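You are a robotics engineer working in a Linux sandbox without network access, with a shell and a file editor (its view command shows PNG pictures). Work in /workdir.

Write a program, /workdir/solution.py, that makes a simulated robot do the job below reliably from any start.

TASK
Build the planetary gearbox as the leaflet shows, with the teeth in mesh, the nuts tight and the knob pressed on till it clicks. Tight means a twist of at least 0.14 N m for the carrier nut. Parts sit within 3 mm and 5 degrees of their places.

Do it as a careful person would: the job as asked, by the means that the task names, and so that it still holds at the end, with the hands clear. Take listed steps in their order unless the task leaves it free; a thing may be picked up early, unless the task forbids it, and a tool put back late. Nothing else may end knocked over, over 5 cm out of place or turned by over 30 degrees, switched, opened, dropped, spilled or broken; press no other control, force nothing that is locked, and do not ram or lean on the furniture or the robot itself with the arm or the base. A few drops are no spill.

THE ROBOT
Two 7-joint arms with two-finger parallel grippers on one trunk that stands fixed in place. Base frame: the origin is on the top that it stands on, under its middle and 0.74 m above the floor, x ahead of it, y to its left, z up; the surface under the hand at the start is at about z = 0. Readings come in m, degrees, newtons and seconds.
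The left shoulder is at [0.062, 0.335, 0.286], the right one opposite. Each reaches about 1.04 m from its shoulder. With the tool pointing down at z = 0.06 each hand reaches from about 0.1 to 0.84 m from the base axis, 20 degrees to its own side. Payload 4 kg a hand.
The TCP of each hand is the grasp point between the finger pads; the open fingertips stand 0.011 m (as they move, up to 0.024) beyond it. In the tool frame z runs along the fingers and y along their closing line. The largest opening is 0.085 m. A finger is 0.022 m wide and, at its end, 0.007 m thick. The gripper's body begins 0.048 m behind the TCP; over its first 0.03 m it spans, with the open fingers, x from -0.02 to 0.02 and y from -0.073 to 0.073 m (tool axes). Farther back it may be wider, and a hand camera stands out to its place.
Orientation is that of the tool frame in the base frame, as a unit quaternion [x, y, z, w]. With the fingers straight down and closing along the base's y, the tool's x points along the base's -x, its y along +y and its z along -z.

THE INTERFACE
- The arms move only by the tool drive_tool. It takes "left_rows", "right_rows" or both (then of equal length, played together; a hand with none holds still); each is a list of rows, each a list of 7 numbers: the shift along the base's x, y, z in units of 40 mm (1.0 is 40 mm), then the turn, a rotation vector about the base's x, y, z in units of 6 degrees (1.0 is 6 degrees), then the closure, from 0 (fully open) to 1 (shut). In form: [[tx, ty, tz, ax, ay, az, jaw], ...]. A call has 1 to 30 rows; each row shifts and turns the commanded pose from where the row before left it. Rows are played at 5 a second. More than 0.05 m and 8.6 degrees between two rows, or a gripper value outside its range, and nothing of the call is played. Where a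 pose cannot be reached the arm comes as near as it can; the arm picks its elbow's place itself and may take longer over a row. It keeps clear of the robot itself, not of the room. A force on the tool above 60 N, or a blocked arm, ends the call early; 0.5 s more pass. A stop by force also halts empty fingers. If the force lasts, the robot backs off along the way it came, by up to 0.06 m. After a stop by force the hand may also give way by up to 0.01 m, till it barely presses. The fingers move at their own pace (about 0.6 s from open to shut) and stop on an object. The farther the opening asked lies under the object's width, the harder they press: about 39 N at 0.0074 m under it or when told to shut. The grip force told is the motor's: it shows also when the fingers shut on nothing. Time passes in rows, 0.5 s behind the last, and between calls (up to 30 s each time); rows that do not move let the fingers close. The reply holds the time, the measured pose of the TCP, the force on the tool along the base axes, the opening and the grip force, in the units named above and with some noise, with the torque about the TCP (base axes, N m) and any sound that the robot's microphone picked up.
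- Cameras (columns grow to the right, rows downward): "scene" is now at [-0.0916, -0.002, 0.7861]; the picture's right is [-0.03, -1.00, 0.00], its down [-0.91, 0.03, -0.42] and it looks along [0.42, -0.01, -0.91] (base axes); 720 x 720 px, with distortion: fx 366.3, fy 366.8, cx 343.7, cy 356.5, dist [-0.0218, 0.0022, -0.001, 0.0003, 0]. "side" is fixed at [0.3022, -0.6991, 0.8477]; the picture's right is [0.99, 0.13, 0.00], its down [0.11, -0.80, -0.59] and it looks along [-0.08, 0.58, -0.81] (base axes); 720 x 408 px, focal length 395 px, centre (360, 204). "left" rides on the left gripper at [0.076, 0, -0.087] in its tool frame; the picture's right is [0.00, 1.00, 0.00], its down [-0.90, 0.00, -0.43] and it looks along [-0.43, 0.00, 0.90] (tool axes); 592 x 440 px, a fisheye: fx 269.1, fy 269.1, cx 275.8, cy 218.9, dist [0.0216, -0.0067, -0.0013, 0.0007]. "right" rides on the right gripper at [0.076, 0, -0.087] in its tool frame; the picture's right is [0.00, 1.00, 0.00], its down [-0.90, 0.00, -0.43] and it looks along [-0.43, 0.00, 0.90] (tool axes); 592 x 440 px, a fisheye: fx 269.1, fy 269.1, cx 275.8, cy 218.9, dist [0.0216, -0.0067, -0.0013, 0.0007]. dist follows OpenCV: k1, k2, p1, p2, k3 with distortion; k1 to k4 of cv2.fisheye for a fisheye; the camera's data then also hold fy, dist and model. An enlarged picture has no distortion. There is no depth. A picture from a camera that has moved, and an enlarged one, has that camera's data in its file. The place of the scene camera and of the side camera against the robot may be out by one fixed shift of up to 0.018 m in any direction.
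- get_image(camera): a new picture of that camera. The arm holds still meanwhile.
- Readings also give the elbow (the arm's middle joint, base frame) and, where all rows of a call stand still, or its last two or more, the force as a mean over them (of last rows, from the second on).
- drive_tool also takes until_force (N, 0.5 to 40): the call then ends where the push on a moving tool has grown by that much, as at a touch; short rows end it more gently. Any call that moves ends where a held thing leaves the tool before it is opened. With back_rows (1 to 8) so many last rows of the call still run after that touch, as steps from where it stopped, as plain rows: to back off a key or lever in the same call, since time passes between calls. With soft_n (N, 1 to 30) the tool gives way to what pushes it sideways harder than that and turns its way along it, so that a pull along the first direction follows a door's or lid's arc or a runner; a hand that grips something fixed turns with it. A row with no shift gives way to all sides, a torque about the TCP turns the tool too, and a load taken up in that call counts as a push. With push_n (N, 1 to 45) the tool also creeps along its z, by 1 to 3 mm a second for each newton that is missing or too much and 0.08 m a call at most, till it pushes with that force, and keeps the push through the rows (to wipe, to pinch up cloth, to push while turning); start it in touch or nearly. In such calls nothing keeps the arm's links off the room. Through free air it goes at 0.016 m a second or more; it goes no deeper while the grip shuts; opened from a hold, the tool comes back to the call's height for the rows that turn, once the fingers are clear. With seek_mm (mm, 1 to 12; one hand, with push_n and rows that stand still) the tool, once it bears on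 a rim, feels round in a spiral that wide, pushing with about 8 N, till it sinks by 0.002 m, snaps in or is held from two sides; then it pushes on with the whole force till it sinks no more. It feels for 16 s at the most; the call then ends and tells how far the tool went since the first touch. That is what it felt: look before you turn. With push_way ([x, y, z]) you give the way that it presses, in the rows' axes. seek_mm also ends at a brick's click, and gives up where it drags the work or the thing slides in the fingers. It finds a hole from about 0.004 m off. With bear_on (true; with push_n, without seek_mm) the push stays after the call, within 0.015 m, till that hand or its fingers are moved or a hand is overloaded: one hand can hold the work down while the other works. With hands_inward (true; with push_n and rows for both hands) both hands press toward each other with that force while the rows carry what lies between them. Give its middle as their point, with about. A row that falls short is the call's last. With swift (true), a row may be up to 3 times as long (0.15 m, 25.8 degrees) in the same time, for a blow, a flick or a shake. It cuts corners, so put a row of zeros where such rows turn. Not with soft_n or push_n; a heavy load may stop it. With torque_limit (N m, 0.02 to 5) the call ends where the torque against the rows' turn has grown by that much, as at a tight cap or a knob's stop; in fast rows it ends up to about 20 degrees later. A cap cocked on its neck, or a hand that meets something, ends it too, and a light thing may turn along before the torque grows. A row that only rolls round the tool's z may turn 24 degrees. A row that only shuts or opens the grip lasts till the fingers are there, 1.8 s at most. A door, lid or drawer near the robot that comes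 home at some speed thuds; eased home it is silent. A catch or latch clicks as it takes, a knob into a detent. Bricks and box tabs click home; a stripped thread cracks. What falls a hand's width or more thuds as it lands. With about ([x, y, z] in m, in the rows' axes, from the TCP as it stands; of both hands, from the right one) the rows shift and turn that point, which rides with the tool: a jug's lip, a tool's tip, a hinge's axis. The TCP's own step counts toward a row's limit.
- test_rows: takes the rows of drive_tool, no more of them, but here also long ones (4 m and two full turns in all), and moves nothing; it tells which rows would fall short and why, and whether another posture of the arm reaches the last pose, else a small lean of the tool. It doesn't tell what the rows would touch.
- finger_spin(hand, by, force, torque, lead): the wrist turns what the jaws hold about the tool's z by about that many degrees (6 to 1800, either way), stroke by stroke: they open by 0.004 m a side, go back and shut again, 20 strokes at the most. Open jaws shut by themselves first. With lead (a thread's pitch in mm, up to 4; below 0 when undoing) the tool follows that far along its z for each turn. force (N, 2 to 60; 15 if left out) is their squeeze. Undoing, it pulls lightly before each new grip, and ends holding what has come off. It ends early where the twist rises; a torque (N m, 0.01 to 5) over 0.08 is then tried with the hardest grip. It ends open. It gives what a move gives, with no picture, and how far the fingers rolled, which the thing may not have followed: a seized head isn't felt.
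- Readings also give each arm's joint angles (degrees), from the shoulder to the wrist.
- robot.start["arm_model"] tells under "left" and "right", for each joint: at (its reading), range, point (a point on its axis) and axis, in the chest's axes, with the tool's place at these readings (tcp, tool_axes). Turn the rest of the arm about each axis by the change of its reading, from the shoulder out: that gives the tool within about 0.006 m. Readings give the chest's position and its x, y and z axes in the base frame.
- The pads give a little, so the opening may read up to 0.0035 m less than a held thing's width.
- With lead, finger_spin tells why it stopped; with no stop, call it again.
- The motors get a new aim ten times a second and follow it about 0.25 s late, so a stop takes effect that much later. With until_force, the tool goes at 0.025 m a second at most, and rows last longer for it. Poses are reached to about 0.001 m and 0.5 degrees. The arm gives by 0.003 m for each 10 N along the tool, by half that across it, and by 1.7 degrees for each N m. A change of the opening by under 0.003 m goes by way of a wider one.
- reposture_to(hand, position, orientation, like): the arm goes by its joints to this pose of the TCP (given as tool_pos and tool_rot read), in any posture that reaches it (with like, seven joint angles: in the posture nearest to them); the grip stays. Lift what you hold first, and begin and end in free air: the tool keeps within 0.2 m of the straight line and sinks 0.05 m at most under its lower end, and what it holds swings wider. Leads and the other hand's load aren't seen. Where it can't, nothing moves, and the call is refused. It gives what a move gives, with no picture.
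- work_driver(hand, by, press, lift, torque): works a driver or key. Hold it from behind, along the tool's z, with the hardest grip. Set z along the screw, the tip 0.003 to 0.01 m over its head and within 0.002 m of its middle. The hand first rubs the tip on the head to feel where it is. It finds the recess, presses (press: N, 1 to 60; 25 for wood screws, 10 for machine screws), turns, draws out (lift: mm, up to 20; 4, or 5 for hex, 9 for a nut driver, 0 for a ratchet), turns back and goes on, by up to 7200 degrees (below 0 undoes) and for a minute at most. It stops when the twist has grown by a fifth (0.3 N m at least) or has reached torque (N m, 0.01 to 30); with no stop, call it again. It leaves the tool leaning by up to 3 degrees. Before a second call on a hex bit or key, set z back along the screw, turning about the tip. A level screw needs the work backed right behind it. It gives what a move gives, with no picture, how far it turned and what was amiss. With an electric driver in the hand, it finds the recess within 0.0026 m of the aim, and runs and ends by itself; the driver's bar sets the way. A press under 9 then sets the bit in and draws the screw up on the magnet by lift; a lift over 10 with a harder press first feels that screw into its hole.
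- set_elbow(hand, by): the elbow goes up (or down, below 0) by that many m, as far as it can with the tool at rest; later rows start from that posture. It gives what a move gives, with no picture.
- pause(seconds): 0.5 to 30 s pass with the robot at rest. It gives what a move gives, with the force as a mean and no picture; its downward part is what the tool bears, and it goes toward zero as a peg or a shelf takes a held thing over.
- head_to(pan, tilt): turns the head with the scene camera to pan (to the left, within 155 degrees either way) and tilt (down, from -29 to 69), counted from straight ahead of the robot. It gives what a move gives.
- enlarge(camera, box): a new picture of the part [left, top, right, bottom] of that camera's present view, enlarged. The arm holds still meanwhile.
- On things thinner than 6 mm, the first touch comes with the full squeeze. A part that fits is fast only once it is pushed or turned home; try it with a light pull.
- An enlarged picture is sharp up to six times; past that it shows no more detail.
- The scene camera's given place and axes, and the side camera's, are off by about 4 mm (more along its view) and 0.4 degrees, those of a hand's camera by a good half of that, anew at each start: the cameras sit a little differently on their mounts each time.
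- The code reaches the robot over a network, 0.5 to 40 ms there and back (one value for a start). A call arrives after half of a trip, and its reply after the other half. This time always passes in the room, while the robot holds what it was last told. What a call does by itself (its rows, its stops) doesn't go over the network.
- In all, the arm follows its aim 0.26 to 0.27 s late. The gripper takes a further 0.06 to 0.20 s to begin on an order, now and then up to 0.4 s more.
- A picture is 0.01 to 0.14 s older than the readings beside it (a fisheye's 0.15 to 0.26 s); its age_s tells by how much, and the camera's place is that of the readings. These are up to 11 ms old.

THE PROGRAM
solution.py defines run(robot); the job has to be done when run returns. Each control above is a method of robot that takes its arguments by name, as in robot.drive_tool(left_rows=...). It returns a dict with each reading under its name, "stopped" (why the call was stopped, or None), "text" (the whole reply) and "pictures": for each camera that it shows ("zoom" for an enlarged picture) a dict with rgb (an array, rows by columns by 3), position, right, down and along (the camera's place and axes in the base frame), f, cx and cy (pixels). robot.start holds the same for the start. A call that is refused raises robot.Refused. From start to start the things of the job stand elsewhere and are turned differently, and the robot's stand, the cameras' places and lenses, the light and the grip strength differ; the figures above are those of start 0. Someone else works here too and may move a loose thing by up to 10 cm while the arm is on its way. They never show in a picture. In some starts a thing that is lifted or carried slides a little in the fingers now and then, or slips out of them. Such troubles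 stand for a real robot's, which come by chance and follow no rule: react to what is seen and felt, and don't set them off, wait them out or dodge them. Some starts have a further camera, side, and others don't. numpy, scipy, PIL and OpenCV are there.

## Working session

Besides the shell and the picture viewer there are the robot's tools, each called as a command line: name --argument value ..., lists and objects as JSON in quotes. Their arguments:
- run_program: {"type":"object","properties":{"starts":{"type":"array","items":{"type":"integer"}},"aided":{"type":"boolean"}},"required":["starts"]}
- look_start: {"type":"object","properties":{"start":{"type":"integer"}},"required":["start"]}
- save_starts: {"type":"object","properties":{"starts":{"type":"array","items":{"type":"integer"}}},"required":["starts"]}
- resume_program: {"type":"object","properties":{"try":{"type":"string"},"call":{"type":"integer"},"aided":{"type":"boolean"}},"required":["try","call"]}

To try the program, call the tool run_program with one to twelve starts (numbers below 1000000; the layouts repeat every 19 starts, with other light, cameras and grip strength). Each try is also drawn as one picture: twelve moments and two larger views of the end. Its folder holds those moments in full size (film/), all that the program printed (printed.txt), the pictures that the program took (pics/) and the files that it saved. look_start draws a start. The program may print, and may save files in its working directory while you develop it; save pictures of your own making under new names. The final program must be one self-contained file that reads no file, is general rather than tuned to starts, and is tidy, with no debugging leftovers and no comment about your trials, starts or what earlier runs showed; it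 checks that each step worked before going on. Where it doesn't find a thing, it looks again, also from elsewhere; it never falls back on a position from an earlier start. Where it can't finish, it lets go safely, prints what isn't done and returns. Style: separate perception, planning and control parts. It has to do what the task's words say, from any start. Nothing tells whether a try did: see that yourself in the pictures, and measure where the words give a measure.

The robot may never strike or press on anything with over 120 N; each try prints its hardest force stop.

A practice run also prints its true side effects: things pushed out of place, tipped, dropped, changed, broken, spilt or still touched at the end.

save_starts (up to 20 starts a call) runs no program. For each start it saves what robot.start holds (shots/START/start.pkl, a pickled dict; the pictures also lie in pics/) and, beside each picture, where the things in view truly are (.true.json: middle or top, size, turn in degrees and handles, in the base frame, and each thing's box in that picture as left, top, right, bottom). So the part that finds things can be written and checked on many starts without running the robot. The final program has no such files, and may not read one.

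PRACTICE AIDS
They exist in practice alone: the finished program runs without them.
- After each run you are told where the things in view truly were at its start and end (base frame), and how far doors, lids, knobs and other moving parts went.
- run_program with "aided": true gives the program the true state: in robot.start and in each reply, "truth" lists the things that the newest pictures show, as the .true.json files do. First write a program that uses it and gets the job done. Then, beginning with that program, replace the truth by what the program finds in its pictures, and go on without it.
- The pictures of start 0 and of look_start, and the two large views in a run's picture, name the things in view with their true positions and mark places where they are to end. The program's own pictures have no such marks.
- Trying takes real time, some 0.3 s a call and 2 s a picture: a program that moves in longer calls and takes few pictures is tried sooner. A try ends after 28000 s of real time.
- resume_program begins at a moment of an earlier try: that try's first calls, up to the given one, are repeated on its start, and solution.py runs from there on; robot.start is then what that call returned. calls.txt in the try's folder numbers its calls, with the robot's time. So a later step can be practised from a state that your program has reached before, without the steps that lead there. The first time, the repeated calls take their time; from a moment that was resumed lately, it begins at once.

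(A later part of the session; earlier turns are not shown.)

```bash
cd /workdir; sed -n 1,290p src/c_plan.py
```

```text
# ======================================================================
# Planning: the robot's body and the room
# ======================================================================

UPPER_ARM, FOREARM, WRIST_TO_TCP = 0.4208, 0.3143, 0.3095
FULL_OPENING = 0.085
HOVER = 0.085                         # height at which a part's foot travels
EASY_JOINTS = np.array([(-170, 170), (-115, 115), (-170, 170), (12, 143), (-130, 130), (12, 115), (-155, 155)])
PARKED = np.array([0, -15, 0, 65, 0, 110, 0.0])


def chain(first, last, count):
    return np.linspace(first, last, count, axis=-2)


# Spheres (x, y, z, radius): the head's post in the base frame, the hand in the tool frame.
POST = np.vstack([chain((0, 0, 0, 0.047), (0, 0, 0.04, 0.04), 2),
                  *[chain((-0.11, y, z, 0.018), (0.047, y, z, 0.018), 8) for y in (-0.015, 0.015) for z in (0.075, 0.105)],
                  chain((0, 0, 0.1, 0.026), (-0.16, 0, 0.8, 0.026), 26), [(-0.14, 0, 0.82, 0.09)]])
HAND = np.array([(0, -0.045, -0.066, 0.028), (0, 0, -0.072, 0.028), (0, 0.045, -0.066, 0.028),
                 (0, 0, -0.105, 0.045), (0, 0, -0.145, 0.046), (0, 0, -0.195, 0.047), (0, 0, -0.25, 0.047),
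                 (0.076, 0, -0.095, 0.024), (0.058, -0.025, -0.16, 0.025), (0.058, 0.025, -0.16, 0.025),
                 (-0.052, 0, -0.115, 0.028)])


def tip_reach(opening):
    """How far the fingertips stand beyond the TCP."""
    return 0.011 + 0.05715 * (np.sqrt(1 - (0.643 - (FULL_OPENING - opening) / 0.1143)**2) - 0.766)


def finger_spheres(opening):
    rows = [(x, 3.5, 3.5, 3.7) for x in (-7.5, 0, 7.5)] + [(x, 5, 14, 7) for x in (-5, 5)] + [(0, 9, 30, 13), (0, 20, 50, 21)]
    return np.array([(x * MM, side * (opening / 2 + out * MM), tip_reach(opening) - up * MM, radius * MM)
                     for x, out, up, radius in rows for side in (-1, 1)])


def tool_axes(facing, tilt=0.0):
    """Tool axes with the camera on the side of this heading and the fingers tilted toward it from straight down."""
    facing, tilt = np.broadcast_arrays(np.float64(facing), np.radians(tilt))
    cos, sin = np.cos(tilt)[..., None], np.sin(tilt)[..., None]
    x, z = unit(facing) * cos + UP * sin, unit(facing) * sin - UP * cos
    return np.stack([x, np.cross(z, x), z], -1)


def carried(spheres, positions, axes):
    """Spheres of the tool frame at each of these poses."""
    centres = positions[:, None] + spheres[:, :3] @ axes.transpose(0, 2, 1)
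    return np.concatenate([centres, np.broadcast_to(spheres[:, 3:], (len(positions), len(spheres), 1))], -1)


def gap(moving, fixed):
    """For each set of moving spheres, its least distance to the fixed ones."""
    a, b = moving[..., :3], fixed[:, :3]
    squares = (a * a).sum(-1)[..., None] + (b * b).sum(-1) - 2 * a @ b.T
    return ((np.sqrt(np.maximum(squares, 0)) - fixed[:, 3]).min(-1) - moving[..., 3]).min(-1)


def gap_to_solids(moving, solids):
    """The same, to upright cylinders (x, y, radius, top)."""
    low = moving[(moving[..., 2] - moving[..., 3]) < 0.1]
    if len(low) and len(solids):
        solids = solids[((solids[:, :2] > low[:, :2].min(0) - 0.1) & (solids[:, :2] < low[:, :2].max(0) + 0.1)).all(1)]
    if not len(low) or not len(solids):
        return np.ones(len(moving))
    a, b = moving[..., :2], solids[:, :2]
    level = np.sqrt(np.maximum((a * a).sum(-1)[..., None] + (b * b).sum(-1) - 2 * a @ b.T, 0)) - solids[:, 2]
    distances = np.hypot(np.maximum(level, 0), np.maximum(moving[..., 2:3] - solids[:, 3], 0))
    return (distances.min(-1) - moving[..., 3]).min(-1)


class Kinematics:
    """One arm's geometry, for many postures at a time."""

    def __init__(self, model, chest):
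        points = np.vstack([model['point'], model['tcp']]) + chest
        axes = np.vstack([model['axis'], model['tool_axes']])
        axes /= np.linalg.norm(axes, axis=1, keepdims=True)
        for k, angle in enumerate(model['at']):
            turn = spin(axes[k], -np.float64(angle))
            points[k + 1:] = (points[k + 1:] - points[k]) @ turn.T + points[k]
            axes[k + 1:] = axes[k + 1:] @ turn.T
        self.points, self.axes = points, axes
        self.foot = points[0] * [1, 1, 0]
        self.shoulder = self.foot + UP * points[1, 2]
        self.handed = np.sign(axes[0, 2])
        self.column = chain((*self.foot, 0.049), (*self.shoulder, 0.049), 10)

    def forward(self, postures):
        """The TCP, the tool's axes, and the joints' points and axes."""
        turn = np.tile(np.eye(3), (len(postures), 1, 1))
        points, axes = [np.tile(self.points[0], (len(postures), 1))], []
        for k in range(7):
            axes.append(turn @ self.axes[k])
            turn = turn @ spin(self.axes[k], postures[:, k])
            points.append(points[-1] + turn @ (self.points[k + 1] - self.points[k]))
        return points[-1], turn @ self.axes[7:].T, np.stack(points[:-1], 1), np.stack(axes, 1)

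    def solve(self, positions, axes):
        """Postures with the elbow upright for these poses, and which of them do reach."""
        wrist = positions - WRIST_TO_TCP * axes[..., 2] - self.shoulder
        heading, out = heading_of(wrist), np.hypot(wrist[:, 0], wrist[:, 1])
        elbow = np.arccos(np.clip(((wrist**2).sum(1) - UPPER_ARM**2 - FOREARM**2) / (2 * UPPER_ARM * FOREARM), -0.9, 0.99))
        lift = np.arctan2(out, wrist[:, 2]) - np.arctan2(FOREARM * np.sin(elbow), UPPER_ARM + FOREARM * np.cos(elbow))
        postures = np.zeros((len(positions), 7))
        postures[:, 0] = self.handed * heading
        postures[:, [1, 3, 5]] = np.degrees(np.stack([lift, elbow, np.maximum(np.pi - lift - elbow, 0.5)], 1))
        postures[:, 6] = self.handed * nearest(heading_of(axes[..., 0]) - heading, 0)
        free = [0, 1, 3, 4, 5, 6]
        for _ in range(14):
            tcp, tool, points, hinges = self.forward(postures)
            error = np.hstack([positions - tcp, 0.3 * np.radians(rotation_between(tool, axes))])
            effect = np.concatenate([np.cross(hinges, tcp[:, None] - points), 0.3 * hinges], 2)[:, free]
            normal = effect @ effect.transpose(0, 2, 1) + 1e-5 * np.eye(6)
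            step = np.degrees(np.linalg.solve(normal, effect @ error[..., None])[..., 0])
            postures[:, free] += step * 25 / np.maximum(abs(step).max(1, keepdims=True), 25)
        return nearest(postures, 0), np.linalg.norm(error, axis=1) < 0.3 * MM

    def spheres(self, postures, extra):
        """Those of the upper arm, of the forearm, and of the hand with these further ones."""
        tcp, tool, points, _ = self.forward(postures)

        def link(first, last, radius, count):
            return np.pad(chain(points[:, first], points[:, last], count), ((0, 0), (0, 0), (0, 1)), constant_values=radius)

        return link(1, 3, 0.056, 9), link(3, 5, 0.054, 7), carried(np.vstack([HAND, extra]), tcp, tool)

    def body(self, posture):
        """All spheres of the arm in one posture."""
        return np.vstack([self.column, *(part[0] for part in self.spheres(posture[None], finger_spheres(0.06)))])


@dataclass
class Room:
    """The table's edges and the walls, as (outward normal, limit), and the leaflet that leans at the far edge."""
    edges: list = field(default_factory=list)
    walls: list = field(default_factory=list)
    leaflet: tuple = None             # the middle of its foot, the way it leans and half its width

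    def leaflet_gap(self, points):
        if self.leaflet is None:
            return np.ones(points.shape[:-1])
        middle, back, half = self.leaflet
        slope = np.radians(58)
        face = np.maximum((points - middle) @ (UP * np.cos(slope) - back * np.sin(slope)), points[..., 2] - 0.29)
        return np.hypot(np.maximum(face, 0), np.maximum(abs((points - middle) @ np.cross(UP, back)) - half, 0))

    def open_table(self, points, margin=0.006):
        """Which points lie on the table, away from its edges and from the leaflet."""
        inside = self.leaflet_gap(points * [1, 1, 0]) > margin
        for normal, limit in self.edges:
            inside &= points @ normal < limit - margin
        return inside

    def gaps(self, spheres):
        """For each set of spheres, its least distance to the walls and to the leaflet."""
        walls = np.min([limit - spheres[..., :3] @ normal for normal, limit in self.walls + [(UP, 10)]], 0)
        return (walls - spheres[..., 3]).min(-1), (self.leaflet_gap(spheres[..., :3]) - spheres[..., 3]).min(-1)


# ======================================================================
# Planning: the fingers in tight places
# ======================================================================

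TILTS = np.array([0, 10, -10, 20, -20, 30, -30, 40, -40, 47, 55])
PARTING_TILTS = np.arange(-40, 56)
MARGINS = np.array([0.8, 1.3, 2, 3, 4]) * MM

# A finger's pieces by their two ends, in mm: height over the tip, half width, and span outward from the pad's face.
FINGER = (((0, 11, 0, 7), (37.5, 11, 0, 7)), ((6.5, 7.3, 12, 12), (48, 7.3, 30, 30)),
          ((39, 14, 0, 13), (45, 14.5, 0, 31)), ((50, 15, 0, 33), (60, 17, 0, 40)))


@cache
def finger_points(opening):
    """Points on both fingers, in the tool frame."""
    def spread(first, last):
        return np.linspace(first, last, 1 + int(np.ceil((last - first) / 4.5)))

    points = np.vstack([lattice(spread(-half, half), spread(near, far), [up]) for first, last in FINGER
                        for up, half, near, far in chain(first, last, len(spread(first[0], last[0])))]) * MM
    points = points * [1, 1, -1] + [0, opening / 2, tip_reach(opening)]
    return np.vstack([points, points * [1, -1, 1]])


class Relief:
    """The heights of some solids and points round a place. What is above it can come straight down."""
    STEP, REACH = 0.4 * MM, 0.14

    def __init__(self, middle, solids, points=np.zeros((0, 3))):
        self.corner = middle[:2] - self.REACH
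        heights = np.zeros((int(2 * self.REACH / self.STEP),) * 2, np.float32)
        for x, y, radius, top in solids[solids[:, 3].argsort()]:
            cv2.circle(heights, self.cells(np.array([x, y])).tolist(), round(radius / self.STEP), top, -1)
        np.maximum.at(heights, tuple(self.cells(points).T[::-1]), points[:, 2])
        self.grown = [cv2.dilate(heights, disc(margin, self.STEP)) + min(margin, 1.2 * MM) for margin in MARGINS]

    def cells(self, points):
        return np.round((points[..., :2] - self.corner) / self.STEP).astype(int)

    def clears(self, levels, points, positions, axes):
        """For each of these height maps and each pose of the tool, whether its points are all above the map."""
        points = (positions[:, None] + points @ axes.transpose(0, 2, 1)).T
        columns, rows = np.clip(self.cells(points.T).T, 0, len(levels[0]) - 1)
        return np.array([(points[2] > heights[rows, columns]).all(0) for heights in levels])

    def margins(self, opening, positions, axes):
        """For each pose of the tool, the widest of the margins that its fingers keep, or 0."""
        fingers, kept = finger_points(opening), np.zeros(len(positions))
        alive = self.clears(self.grown[:1], fingers[::11], positions, axes)[0]
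        kept[alive] = (self.clears(self.grown, fingers, positions[alive], axes[alive]) * MARGINS[:, None]).max(0)
        return kept


def poses_on(points, lines, width, depths):
    """Poses of the tool whose pads meet at these points and close along these lines, and how weak their grips are."""
    index, tilts, aside, depth = lattice(range(len(points)), TILTS, (-7 * MM, 0, 7 * MM), depths).T
    index = index.astype(int)
    facings = heading_of(lines[index]) + 90
    axes = tool_axes(facings, tilts)
    positions = points[index] - axes[..., 0] * aside[:, None] - axes[..., 2] * (tip_reach(width) - depth)[:, None]
    return facings, tilts, positions, axes, 100 * abs(aside) + 0.004 / (depth + MM) + 10 * abs(lines[index, 2])


# ======================================================================
# Planning: stances and routes
# ======================================================================

@dataclass
class Stance:
    """A pose of the hand in which it holds a part."""
    side: str
    part: Part
    facing: float
    tilt: float = 0.0
    sign: int = 1             # the part's axis lies on the tool's -y side (1) or on its +y side (-1)
    width: float = None       # between the pads
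    play: float = 12 * MM     # between the part and the open fingers
    grip: tuple = None        # the part's foot and axes in the tool frame
    rough: bool = False       # it is held in some way that can't seat it
    drag: np.ndarray = None   # it isn't held, but dragged so far by the fingertips
    risk: float = 0.0
    cost: float = 0.0

    def __post_init__(self):
        if not self.rough:
            self.width = self.part.width
            self.grip = (np.array([0, -self.sign * self.part.offset, tip_reach(self.width) + self.part.tips]),
                         tool_axes(90 * self.sign).T)

    @property
    def opening(self):
        return min(self.width + self.play, FULL_OPENING)

    @property
    def axes(self):
        return tool_axes(self.facing, self.tilt)

    @cached_property
    def hold(self):
        """The part's footing in the tool frame."""
        foot, axes = (self.axes @ pose for pose in self.grip)
        return Thing(self.part, foot, lean=axes).footing @ self.axes

    def position(self, footing):
        return footing - self.axes @ self.hold

    def thing(self, footing):
        """The held part."""
        thing = Thing.posed(self.part, self.position(footing) + self.axes @ self.grip[0], self.axes @ self.grip[1])
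        thing.unsure = thing.tipped
        return thing

    def load(self):
        """Spheres that stand for the part, in the tool frame."""
        solids = self.thing(np.zeros(3)).solids()[::1 + len(self.part.solids) // 15]
        return np.column_stack([self.hold + solids[:, :3] @ self.axes, solids[:, 2]])


def parting_risks(part, axis):
    """For a part's axis in the tool frame, how bad it is to put it down with each of the parting tilts."""
    return part.unrest(axis @ tool_axes(0, PARTING_TILTS)[:, 2].T) + abs(PARTING_TILTS) / 30


class Planner:
    """Chooses where the hands take and put the parts, and how the arms get there."""

    def __init__(self, arms, scene):
        self.arms, self.scene = arms, scene
```

```bash
cd /workdir; sed -n 290,540p src/c_plan.py
```

```text
        self.arms, self.scene = arms, scene
        self.failures = []

    def other(self, side):
        return next(arm for arm in self.arms.values() if arm.side != side)

    def slack(self, side, postures, extra, solids, other_posture, checked=None):
        """How freely the arm stands in each posture: 1 is ample, 0 and less is too tight.

        checked is how many of the hand's spheres have to keep off the solids, if not all.
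        """
        kinematics = self.arms[side].kinematics
        upper, fore, hand = kinematics.spheres(postures, extra)
        arm = np.concatenate([upper[:, 2:], fore, hand], 1)
        own = hand[:, :, None, :3] - upper[:, None, :7, :3]
        own = (np.linalg.norm(own, axis=-1) - hand[:, :, None, 3] - upper[:, None, :7, 3]).min((1, 2))
        robot = np.minimum(gap(arm, np.vstack([POST, self.other(side).kinematics.body(other_posture)])),
                           np.minimum(gap(hand, kinematics.column), own))
        walls, leaflet = self.scene.room.gaps(arm)
        table = (hand[:, :len(HAND), 2] - HAND[:, 3]).min(1)
        joints = np.minimum(postures - EASY_JOINTS[:, 0], EASY_JOINTS[:, 1] - postures).min(1)
        return np.min([np.where(joints < 0, joints / 50, 0.4 + joints / 20), (robot - 0.01) / 0.04, (walls - 0.015) / 0.05,
                       (leaflet - 0.008) / 0.04, (table - 0.004) / 0.02, (gap_to_solids(hand[:, :checked], solids) - MM) / 0.008,
                       np.ones(len(postures))], 0)

    def rank(self, stances, foot, solids, checked=None):
        """Those stances of one arm that are free from a foot up to the travelling height, best first."""
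        if not stances:
            return []
        side = stances[0].side
        arm, idle = self.arms[side], self.parking(self.other(side).side)
        axes = np.array([stance.axes for stance in stances])
        low = np.array([stance.position(foot) for stance in stances])
        fingers = finger_spheres(stances[0].opening)
        slack, alive = np.ones(len(stances)), np.arange(len(stances))
        for share in (0, 0.15, 0.4, 1):
            positions = low[alive] + share * (HOVER - foot[2]) * UP
            postures, reached = arm.kinematics.solve(positions, axes[alive])
            slack[alive] = np.minimum(slack[alive], np.where(reached, self.slack(side, postures, fingers, solids, idle, checked), -1))
            postures, alive = postures[slack[alive] > 0], alive[slack[alive] > 0]
            if not len(alive):
                return []
        for k, posture in zip(alive, postures):
            again = sum(s == side and np.linalg.norm(p - low[k]) < 0.03 and np.linalg.norm(rotation_between(a, axes[k])) < 25
                        for s, p, a in self.failures)
            stances[k].cost = stances[k].risk + 1 / (slack[k] + 0.05) + abs(stances[k].tilt) / 30 + abs(posture[6]) / 150 + 6 * again
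        return sorted((stances[k] for k in alive), key=lambda stance: stance.cost)

    def avoid(self, stance, foot):
        """Notes a stance that didn't work."""
        self.failures.append((stance.side, stance.position(foot), stance.axes))

    def grasps(self, side, thing):
        """Free grasps that can seat an upright part, best first."""
        part = thing.kind
        lines = thing.yaw + np.arange(0, 360, part.period) if part.period else np.arange(0, 360, 15)
        stances = [Stance(side, part, line + 90 * sign, 0, sign) for line in lines for sign in ((1, -1) if part.offset else (1,))]
        return self.rank(stances, thing.foot, self.scene.solids(but=thing))

    def reachable(self, thing, solids, poses, drag=None):
        """Rough stances of both arms, best first, from poses given as (risk, facing, tilt, position, width, play)."""
        best = {(round(pose[1] % 360 / 10), pose[2]): pose for pose in sorted(poses, key=lambda pose: -pose[0])}
        found = []
        for side in self.arms:
            stances = []
            for risk, facing, tilt, position, width, play in best.values():
                axes = tool_axes(facing, tilt)
                grip = (thing.foot - position) @ axes, axes.T @ thing.axes
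                stances.append(Stance(side, thing.kind, facing, tilt, 1, width, play, grip, True, drag, risk))
            found += self.rank(stances, thing.footing, solids, len(HAND))
        return sorted(found, key=lambda stance: stance.cost)

    def rough_grasps(self, thing, shift=0.0):
        """Grasps of any kind, of a part shifted so far, best first. The best let it be put down upright."""
        part, solids, handles = thing.kind, self.scene.solids(but=thing), np.array(thing.kind.handles)
        thing = replace(thing, foot=thing.foot + shift)
        others, everything = Relief(thing.footing, solids), Relief(thing.footing, solids, thing.place(part.bulk))
        points, lines, poses = thing.place(handles[:, :3]), handles[:, 3:6] @ thing.axes.T, []
        for width in np.unique(handles[:, 6]):
            usable = (handles[:, 6] == width) & (abs(lines[:, 2]) < 0.5)
            facings, tilts, positions, axes, risks = poses_on(points[usable], lines[usable], width, (2.5 * MM, 5 * MM, 9 * MM))
            risks += parting_risks(part, thing.axes[:, 2] @ axes).min(-1)
            free = np.flatnonzero(everything.margins(width + 4 * MM, positions, axes))
            shut = others.margins(width, positions[free], axes[free])
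            for play in (4 * MM, 7 * MM, 12 * MM):
                margins = np.minimum(shut, everything.margins(width + play, positions[free], axes[free]))
                poses += [(risks[k] + 6 * MM / margin, facings[k], tilts[k], positions[k], width, play)
                          for k, margin in zip(free, margins) if margin]
        return self.reachable(thing, solids, poses)

    def penned(self, thing):
        """Whether a part lies flat on the base, where the fingers have room in a few places only."""
        return not thing.tipped and level_distance(thing.foot, self.scene.base.foot) < PLATE_HALF

    def drags(self, thing):
        """Shifts that take a part to where it has more room, each after the cost of grasping it there, best first."""
        walls = self.scene.solids(but=thing)
        walls = walls[walls[:, 3] > thing.footing[2] + 3 * MM]
        shifts = lattice(np.arange(-15, 16), np.arange(-15, 16), [0]) * 2 * MM
        lengths = np.linalg.norm(shifts, axis=1)
        room = (level_distance((thing.footing + chain(0 * shifts, shifts, 7))[..., None, :], walls) - walls[:, 2]).min(-1, initial=0.06)
        passable = (room.min(1) > min(room[0, 0], thing.kind.radius) - 1.5 * MM) & (lengths > (0 if self.penned(thing) else 10 * MM))
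        order = sorted(np.flatnonzero(passable), key=lambda k: 0.03 * lengths[k] - room[k, -1])
        if not self.penned(thing):
            return [(24, shift) for shift in shifts[order[:200:10]]]
        drags = [(min([grasp.cost for grasp in self.rough_grasps(thing, shift)], default=24), shift)
                 for shift in shifts[order[:20] + order[20:200:12]]]
        return sorted(drags, key=lambda drag: drag[0])

    def nudges(self, thing):
        """Stances in which the shut fingertips bear on a part, to drag it to a better place."""
        solids, bulk = self.scene.solids(but=thing), thing.place(thing.kind.bulk)
        top = bulk[bulk[:, 2] > bulk[:, 2].max() - 0.5 * MM].mean(0)
        lines = unit(np.arange(0, 360, 10))
        facings, tilts, positions, axes, risks = poses_on(np.tile(top, (len(lines), 1)), lines, 0, [0])
        for cost, drag in self.drags(thing):
            swept = np.vstack([solids - [*shift[:2], 0, 0] for shift in chain(0 * drag, drag, 12)])
            margins = Relief(top, swept).margins(0, positions, axes) * (abs(tilts) <= 20)
            poses = [(cost + risks[k] + abs(tilts[k]) / 10 + 6 * MM / margins[k], facings[k], tilts[k], positions[k], 0, 0)
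                     for k in np.flatnonzero(margins)]
            if stances := self.reachable(thing, solids, poses, drag):
                return stances
        return []

    def outlooks(self, side, foot, tilts=(0,)):
        """Stances over a place from which a hand's camera sees it from up to three sides. The first tilt is the best."""
        found = []
        for middle in heading_of(foot - self.arms[side].kinematics.foot) + np.array([-100, 0, 100]):
            stances = [Stance(side, NUT, middle + extra, tilt) for extra in range(-40, 41, 10) for tilt in tilts]
            if free := self.rank(stances, over(foot, HOVER), NOTHING):
                found.append(min(free, key=lambda s: s.cost + abs(s.facing - middle) / 40 + 1.5 * tilts.index(s.tilt)))
        return found

    def insertions(self, side, seat, signs=(1, -1)):
        base = self.scene.base
        stances = [Stance(side, seat.part, base.yaw + (seat.pin or 0) + line + 90 * sign, 0, sign)
                   for line in seat.lines for sign in (signs if seat.part.offset else (1, -1))]
        return self.rank(stances, seat.foot(base, seat.release), NOTHING)

    def direct(self, thing, seat):
        """Ways to take a part and put it on its seat with one hand, as (cost, grasp)."""
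        ways = []
        for side, arm in self.arms.items():
            for grasp in self.grasps(side, thing)[:6]:
                insertions = self.insertions(side, seat, (grasp.sign,))
                if insertions:
                    ways.append((grasp.cost + insertions[0].cost + 1.5 * arm.parked, grasp))
                    if not thing.kind.offset:
                        break
        return ways

    def spots(self, grasp, thing, seat):
        """Free places where the hand, holding a part like this, can put it down for a better grasp: (cost, foot, stance)."""
        part, base, solids = thing.kind, self.scene.base, self.scene.solids(but=thing)
        feet = MAP[::12, ::12].reshape(-1, 3) * [1, 1, 0]
        feet = feet[(level_distance(feet, base.foot) < 0.45) & self.scene.room.open_table(feet, part.radius + 0.06)]
        spheres = np.column_stack([feet, np.zeros(len(feet))])[:, None]
        space = np.minimum(gap_to_solids(spheres, solids), gap(spheres, POST) - 0.05) - part.radius
        reach = np.array([level_distance(feet, arm.kinematics.foot) for arm in self.arms.values()])
        merit = np.minimum(space, 0.07) - np.maximum(abs(reach - 0.48) - 0.15, 0).sum(0) - 0.03 * level_distance(feet, thing.foot)
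        risks = parting_risks(part, grasp.grip[1][:, 2])
        choices = risks.argsort()[[0, 2, 5, 10, 20, 40]] if grasp.rough else np.flatnonzero(PARTING_TILTS == 0)
        found = []
        for foot in feet[space > 0.02][np.argsort(-merit[space > 0.02])][:24:3]:
            stances = [replace(grasp, facing=facing, tilt=PARTING_TILTS[k], risk=risks[k]) for facing in range(0, 360, 20) for k in choices]
            for stance in self.rank(stances, foot, solids)[:1]:
                onward = self.direct(Thing(part, foot, stance.thing(foot).yaw, True), seat) if seat else [(0, None)]
                if onward:
                    found.append((stance.cost + min(cost for cost, _ in onward), foot, stance))
            if len(found) == 3:
                break
        return sorted(found, key=lambda spot: spot[0])

    def fetch(self, things, seat):
        """The best of these parts to fetch for a seat, and the stance to begin with."""
        ways = [(cost, thing, grasp) for thing in things if not thing.tipped for cost, grasp in self.direct(thing, seat)]
        if min([way[0] for way in ways], default=99) > 9:
            grasps = [(grasp.cost + 4, thing, grasp) for thing in things for grasp in self.rough_grasps(thing)[:4]]
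            ways += islice((way for way in sorted(grasps, key=lambda way: way[0]) if self.spots(way[2], way[1], seat)), 1)
        least = min([way[0] for way in ways], default=99)
        ways += [(stance.cost - 1, thing, stance) for thing in things if least > (13 if self.penned(thing) else 29)
                 for stance in self.nudges(thing)]
        if not ways:
            raise Setback(f'neither hand can get at the {seat.part.name}')
        return min(ways, key=lambda way: way[0])[1:]

    def refit(self, grasp, thing):
        """The like of a grasp, for a part that has just been measured."""
        if not grasp.rough and not thing.kind.period:
            options = self.rank([grasp], thing.foot, self.scene.solids(but=thing))
        else:
            options = self.rough_grasps(thing) if grasp.rough else self.grasps(grasp.side, thing)
        options = [stance for stance in options if (stance.side, stance.sign, stance.opening) == (grasp.side, grasp.sign, grasp.opening)
                   and np.linalg.norm(rotation_between(stance.axes, grasp.axes)) < 20]
        if not options:
            raise Setback(f'the {thing.kind.name} needs another grasp')
        return options[0]

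    def parking(self, side, turn=0):
        """A posture high over the table, with the hand's camera looking down."""
        kinematics, room = self.arms[side].kinematics, self.scene.room
        ahead = heading_of(room.edges[0][0]) if room.edges else 0
        postures = np.tile(PARKED, (9, 1))
        offsets = np.array([0, 15, -15, 30, -30, 45, -45, 60, -60])
        postures[:, 0] = kinematics.handed * nearest(ahead + turn + offsets, 0)
        spheres = np.concatenate(kinematics.spheres(postures, finger_spheres(FULL_OPENING)), 1)
        return postures[np.minimum(np.minimum(room.gaps(spheres)[0], gap(spheres, POST)), 0.07).argmax()]

    def waypoints(self, kinematics, start, goal):
        """Postures that a way may lead through; the first two are its ends."""
        tcp, tool, _, _ = kinematics.forward(np.array([start, goal]))
        nodes = [start, goal, (start + goal) / 2]
        for rise in (0.04, 0.12, 0.25):
            postures, reached = kinematics.solve(tcp + rise * UP, tool)
            nodes += list(postures[reached])
        for lift, elbow, wrist in ((10, 120, 50), (25, 95, 60), (0, 105, 75), (15, 75, 90), (40, 60, 80),
                                   (-8, 135, 53), (-20, 115, 85), PARKED[[1, 3, 5]]):
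            nodes += [np.array([node[0], lift, 0, elbow, 0, wrist, node[6]]) for node in nodes[:3]]
        return np.array(nodes)

    def routes(self, side, goal, extra):
        """Lists of postures that lead the arm freely to the goal by straight moves of its joints, quickest first."""
        kinematics, solids, other = self.arms[side].kinematics, self.scene.solids(), self.other(side).posture
        nodes = self.waypoints(kinematics, self.arms[side].posture, goal)
        slack = self.slack(side, nodes, extra, solids, other)
        enough = min(0.5, slack[:2].min() - 0.1)
        nodes = nodes[slack >= enough]

        @cache
        def free(first, last):
            postures = chain(nodes[first], nodes[last], 4 + int(abs(nodes[last] - nodes[first]).max() / 4))
            tcp = kinematics.forward(postures)[0]
            line = chain(tcp[0], tcp[-1], 20)
            if np.linalg.norm(tcp[:, None] - line, axis=-1).min(1).max() > 0.15 or tcp[:, 2].min() < line[:, 2].min() - 0.04:
                return False
            return self.slack(side, postures, extra, solids, other).min() >= enough

        costs = 30 + abs(nodes[:, None] - nodes).max(-1)
        while (before := dijkstra(costs, indices=1, return_predecessors=True)[1])[0] >= 0:
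            path = [0]
            while path[-1] != 1:
                path.append(int(before[path[-1]]))
            legs = list(zip(path, path[1:]))
            blocked = next((leg for leg in legs if not free(*leg)), None)
            if not blocked:
                yield nodes[path[1:]]
            first, last = blocked or legs[0]
            costs[first, last] = costs[last, first] = 0
```

```bash
cd /workdir; cat src/d_control.py
```

```text
# ======================================================================
# Control: one arm
# ======================================================================

ROW_SHIFT, ROW_TURN, ROWS_A_CALL = 0.04, 6.0, 30
GIVE = 0.2 * MM                       # of the arm and the pads, across the tool, for each newton


class Link:
    """The robot's controls, with the newest readings."""

    def __init__(self, robot):
        self.robot, self.reading = robot, dict(robot.start)
        self.clicks = 0

    def call(self, control, **arguments):
        try:
            reply = getattr(self.robot, control)(**arguments)
        except self.robot.Refused as refusal:
            raise Setback(f'{control} was refused: {refusal}') from None
        self.reading.update(reply)
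        self.clicks += any(line.startswith('heard') and ('snap' in line or 'click' in line) for line in reply['text'].splitlines())
        return reply


class Arm:
    """An arm with its gripper. Positions are those that its camera's pictures agree with."""

    def __init__(self, link, side):
        self.link, self.side = link, side
        self.kinematics = Kinematics(link.reading['arm_model'][side], link.reading['chest position'])
        self.bias = np.zeros(3)
        self.opening = self.width
        self.parked = False
        self.rest_aim()

    def read(self, name):
        return np.array(self.link.reading[f'{self.side}_{name}'], float)

    @property
    def position(self):
        return self.read('tool_pos') + self.bias

    @property
    def axes(self):
        return Rotation.from_quat(self.read('tool_rot')).as_matrix()

    @property
    def posture(self):
        return self.read('joint angles')

    @property
    def width(self):
        return float(self.read('grip_width'))

    def rest_aim(self):
        """Takes the measured pose for the commanded one, as the robot does after a stop."""
        self.aim, self.aim_axes = self.read('tool_pos'), self.axes

    def agree_with(self, view):
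        """Removes the offset between the pose readings and a picture of this hand's camera."""
        self.bias = view.given_origin - view.given_axes @ CAMERA_AXES.T @ CAMERA_MOUNT - self.read('tool_pos')

    def play(self, shifts, turns=0.0, **options):
        """Plays rows of shifts and of turns about one axis. Tells whether a touch ended them."""
        turns = np.broadcast_to(turns, shifts.shape)
        closure = np.full(len(shifts), np.clip(1 - self.opening / FULL_OPENING, 0, 1))
        rows = np.column_stack([shifts / ROW_SHIFT, turns / ROW_TURN, closure]).tolist()
        start, shift = self.aim, shifts.sum(0)
        self.aim, self.aim_axes = start + shift, Rotation.from_rotvec(turns.sum(0), degrees=True).as_matrix() @ self.aim_axes
        self.parked &= not shifts.any()
        for first in range(0, len(rows), ROWS_A_CALL):
            reply = self.link.call('drive_tool', **{f'{self.side}_rows': rows[first:first + ROWS_A_CALL]}, **options)
            if 'as much as was asked' in (reply['stopped'] or ''):
                self.aim = start + shift * ((self.read('tool_pos') - start) @ shift) / (shift @ shift)
                return True
            if reply['stopped'] or 'out of reach' in reply['text']:
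                self.rest_aim()
                raise Setback(f"the {self.side} arm stopped: {reply['stopped'] or 'out of reach'}")
        return False

    def shift(self, shift, turn=np.zeros(3), pace=0.02):
        """Moves gently by a shift and a turn, at most by pace in a row."""
        count = 1 + int(np.ceil(1.6 * max(np.linalg.norm(shift) / pace, np.linalg.norm(turn) / 5)))
        shares = np.sin(np.pi * (np.arange(count) + 0.5) / count)[:, None]
        self.play(shift * shares / shares.sum(), turn * shares / shares.sum())

    def jiggle(self, shift, radius, twist):
        """Makes a shift, circles round its end and twists to and fro."""
        t = np.linspace(0, 1, 25)[:, None]
        path = np.minimum(8 * t, 1) * shift + radius * (1 - (2 * t - 1)**4) * unit(720 * t[:, 0])
        self.play(np.diff(path, axis=0), np.diff(twist * np.sin(2 * np.pi * t), axis=0) * UP)

    def move(self, position, axes=None, pace=0.02):
        turn = np.zeros(3) if axes is None else rotation_between(self.aim_axes, axes)
        self.shift(position - self.bias - self.aim, turn, pace)

    def rise(self, height, pace=0.015):
        """Lifts the TCP straight up to a height."""
        if height > self.position[2] + MM:
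            self.shift((height - self.bias[2] - self.aim[2]) * UP, pace=pace)

    def feel_down(self, height, force, pace=2 * MM):
        """Lowers the TCP toward a height. Tells whether it touched something on the way."""
        drop = self.bias[2] + self.aim[2] - height
        count = int(np.ceil(drop / pace))
        return drop > 0.1 * MM and self.play(np.tile(-drop / count * UP, (count, 1)), until_force=force)

    def drag(self, shift, force):
        """Makes a level shift while it presses down."""
        count = int(np.ceil(np.linalg.norm(shift) / (1.5 * MM)))
        self.play(np.tile(shift / count, (count, 1)), push_n=force, push_way=[0, 0, -1])
        self.rest_aim()

    def force(self):
        """The mean force on the tool at rest."""
        self.play(np.zeros((4, 3)))
        return self.read('mean force')

    def set_opening(self, opening):
        self.opening = float(np.clip(opening, 0, FULL_OPENING))
        self.play(np.zeros((3, 3)))

    def holds(self, grasp):
        if grasp.rough:
            return self.width > self.opening + 4 * MM
        return self.opening < grasp.width and abs(self.width - grasp.width) < 3.8 * MM

    def take_posture(self, posture):
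        position, axes = (pose[0] for pose in self.kinematics.forward(posture[None])[:2])
        reply = self.link.call('reposture_to', hand=self.side, position=position.tolist(), like=posture.tolist(),
                               orientation=Rotation.from_matrix(axes).as_quat().tolist())
        self.aim, self.aim_axes, self.parked = position, axes, False
        if reply['stopped'] or np.linalg.norm(self.read('tool_pos') - position) > 0.01:
            self.rest_aim()
            raise Setback(f"the {self.side} arm stopped: {reply['stopped'] or 'short of its aim'}")

    def screw(self, angle, lead, torque):
        """Turns what lies between the fingers. Gives the twist that ended the turn, or 0."""
        reply = self.link.call('finger_spin', hand=self.side, by=angle, lead=lead, torque=torque)
        self.opening = self.width
        self.rest_aim()
        stopped = reply['stopped'] or ''
        if 'rose to the torque' in reply['text']:
            return torque
        if twist := re.search(r'about (\d+\.\d+) N m', stopped):
            return float(twist[1])
        if stopped:
            raise Setback(f'the fingers could not turn: {stopped}')
        return 0


# ======================================================================
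# Control: looking
# ======================================================================

class Eyes:
    """Takes pictures with the head's camera and those of the hands."""

    def __init__(self, link, arms):
        self.link, self.arms = link, arms
        self.cameras = {name: Camera() for name in ('scene', *arms)}
        self.lenses = {}

    def overview(self, name):
        self.link.call('pause', seconds=0.5)
        picture = self.link.call('get_image', camera=name)['pictures'][name]
        self.lenses[name] = picture
        spheres = np.vstack([POST] + [arm.kinematics.body(arm.posture) for arm in self.arms.values()])
        return Overview(View(picture, self.cameras[name]), spheres)

    def close_up(self, arm, solids, margin):
        """An enlarged picture of these upright cylinders by a hand's camera."""
        self.link.call('pause', seconds=0.5)
        lens, camera = self.lenses[arm.side], self.cameras[arm.side]
        right, down, along = (arm.axes @ CAMERA_AXES).T
        now = View({**lens, 'position': arm.position + arm.axes @ CAMERA_MOUNT, 'right': right, 'down': down, 'along': along}, camera)
        pixels = now.project(on_circles(solids + [0, 0, margin, 0], 12)[0])
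        size = np.array(lens['rgb'].shape[1::-1])
        first, last = np.clip(pixels.min(0), 0, size - 40), np.clip(pixels.max(0) + 1, 40, size)
        box = [int(value) for value in (*first, *np.maximum(last, first + 40))]
        view = View(self.link.call('enlarge', camera=arm.side, box=box)['pictures']['zoom'], camera)
        arm.agree_with(view)
        return view
```

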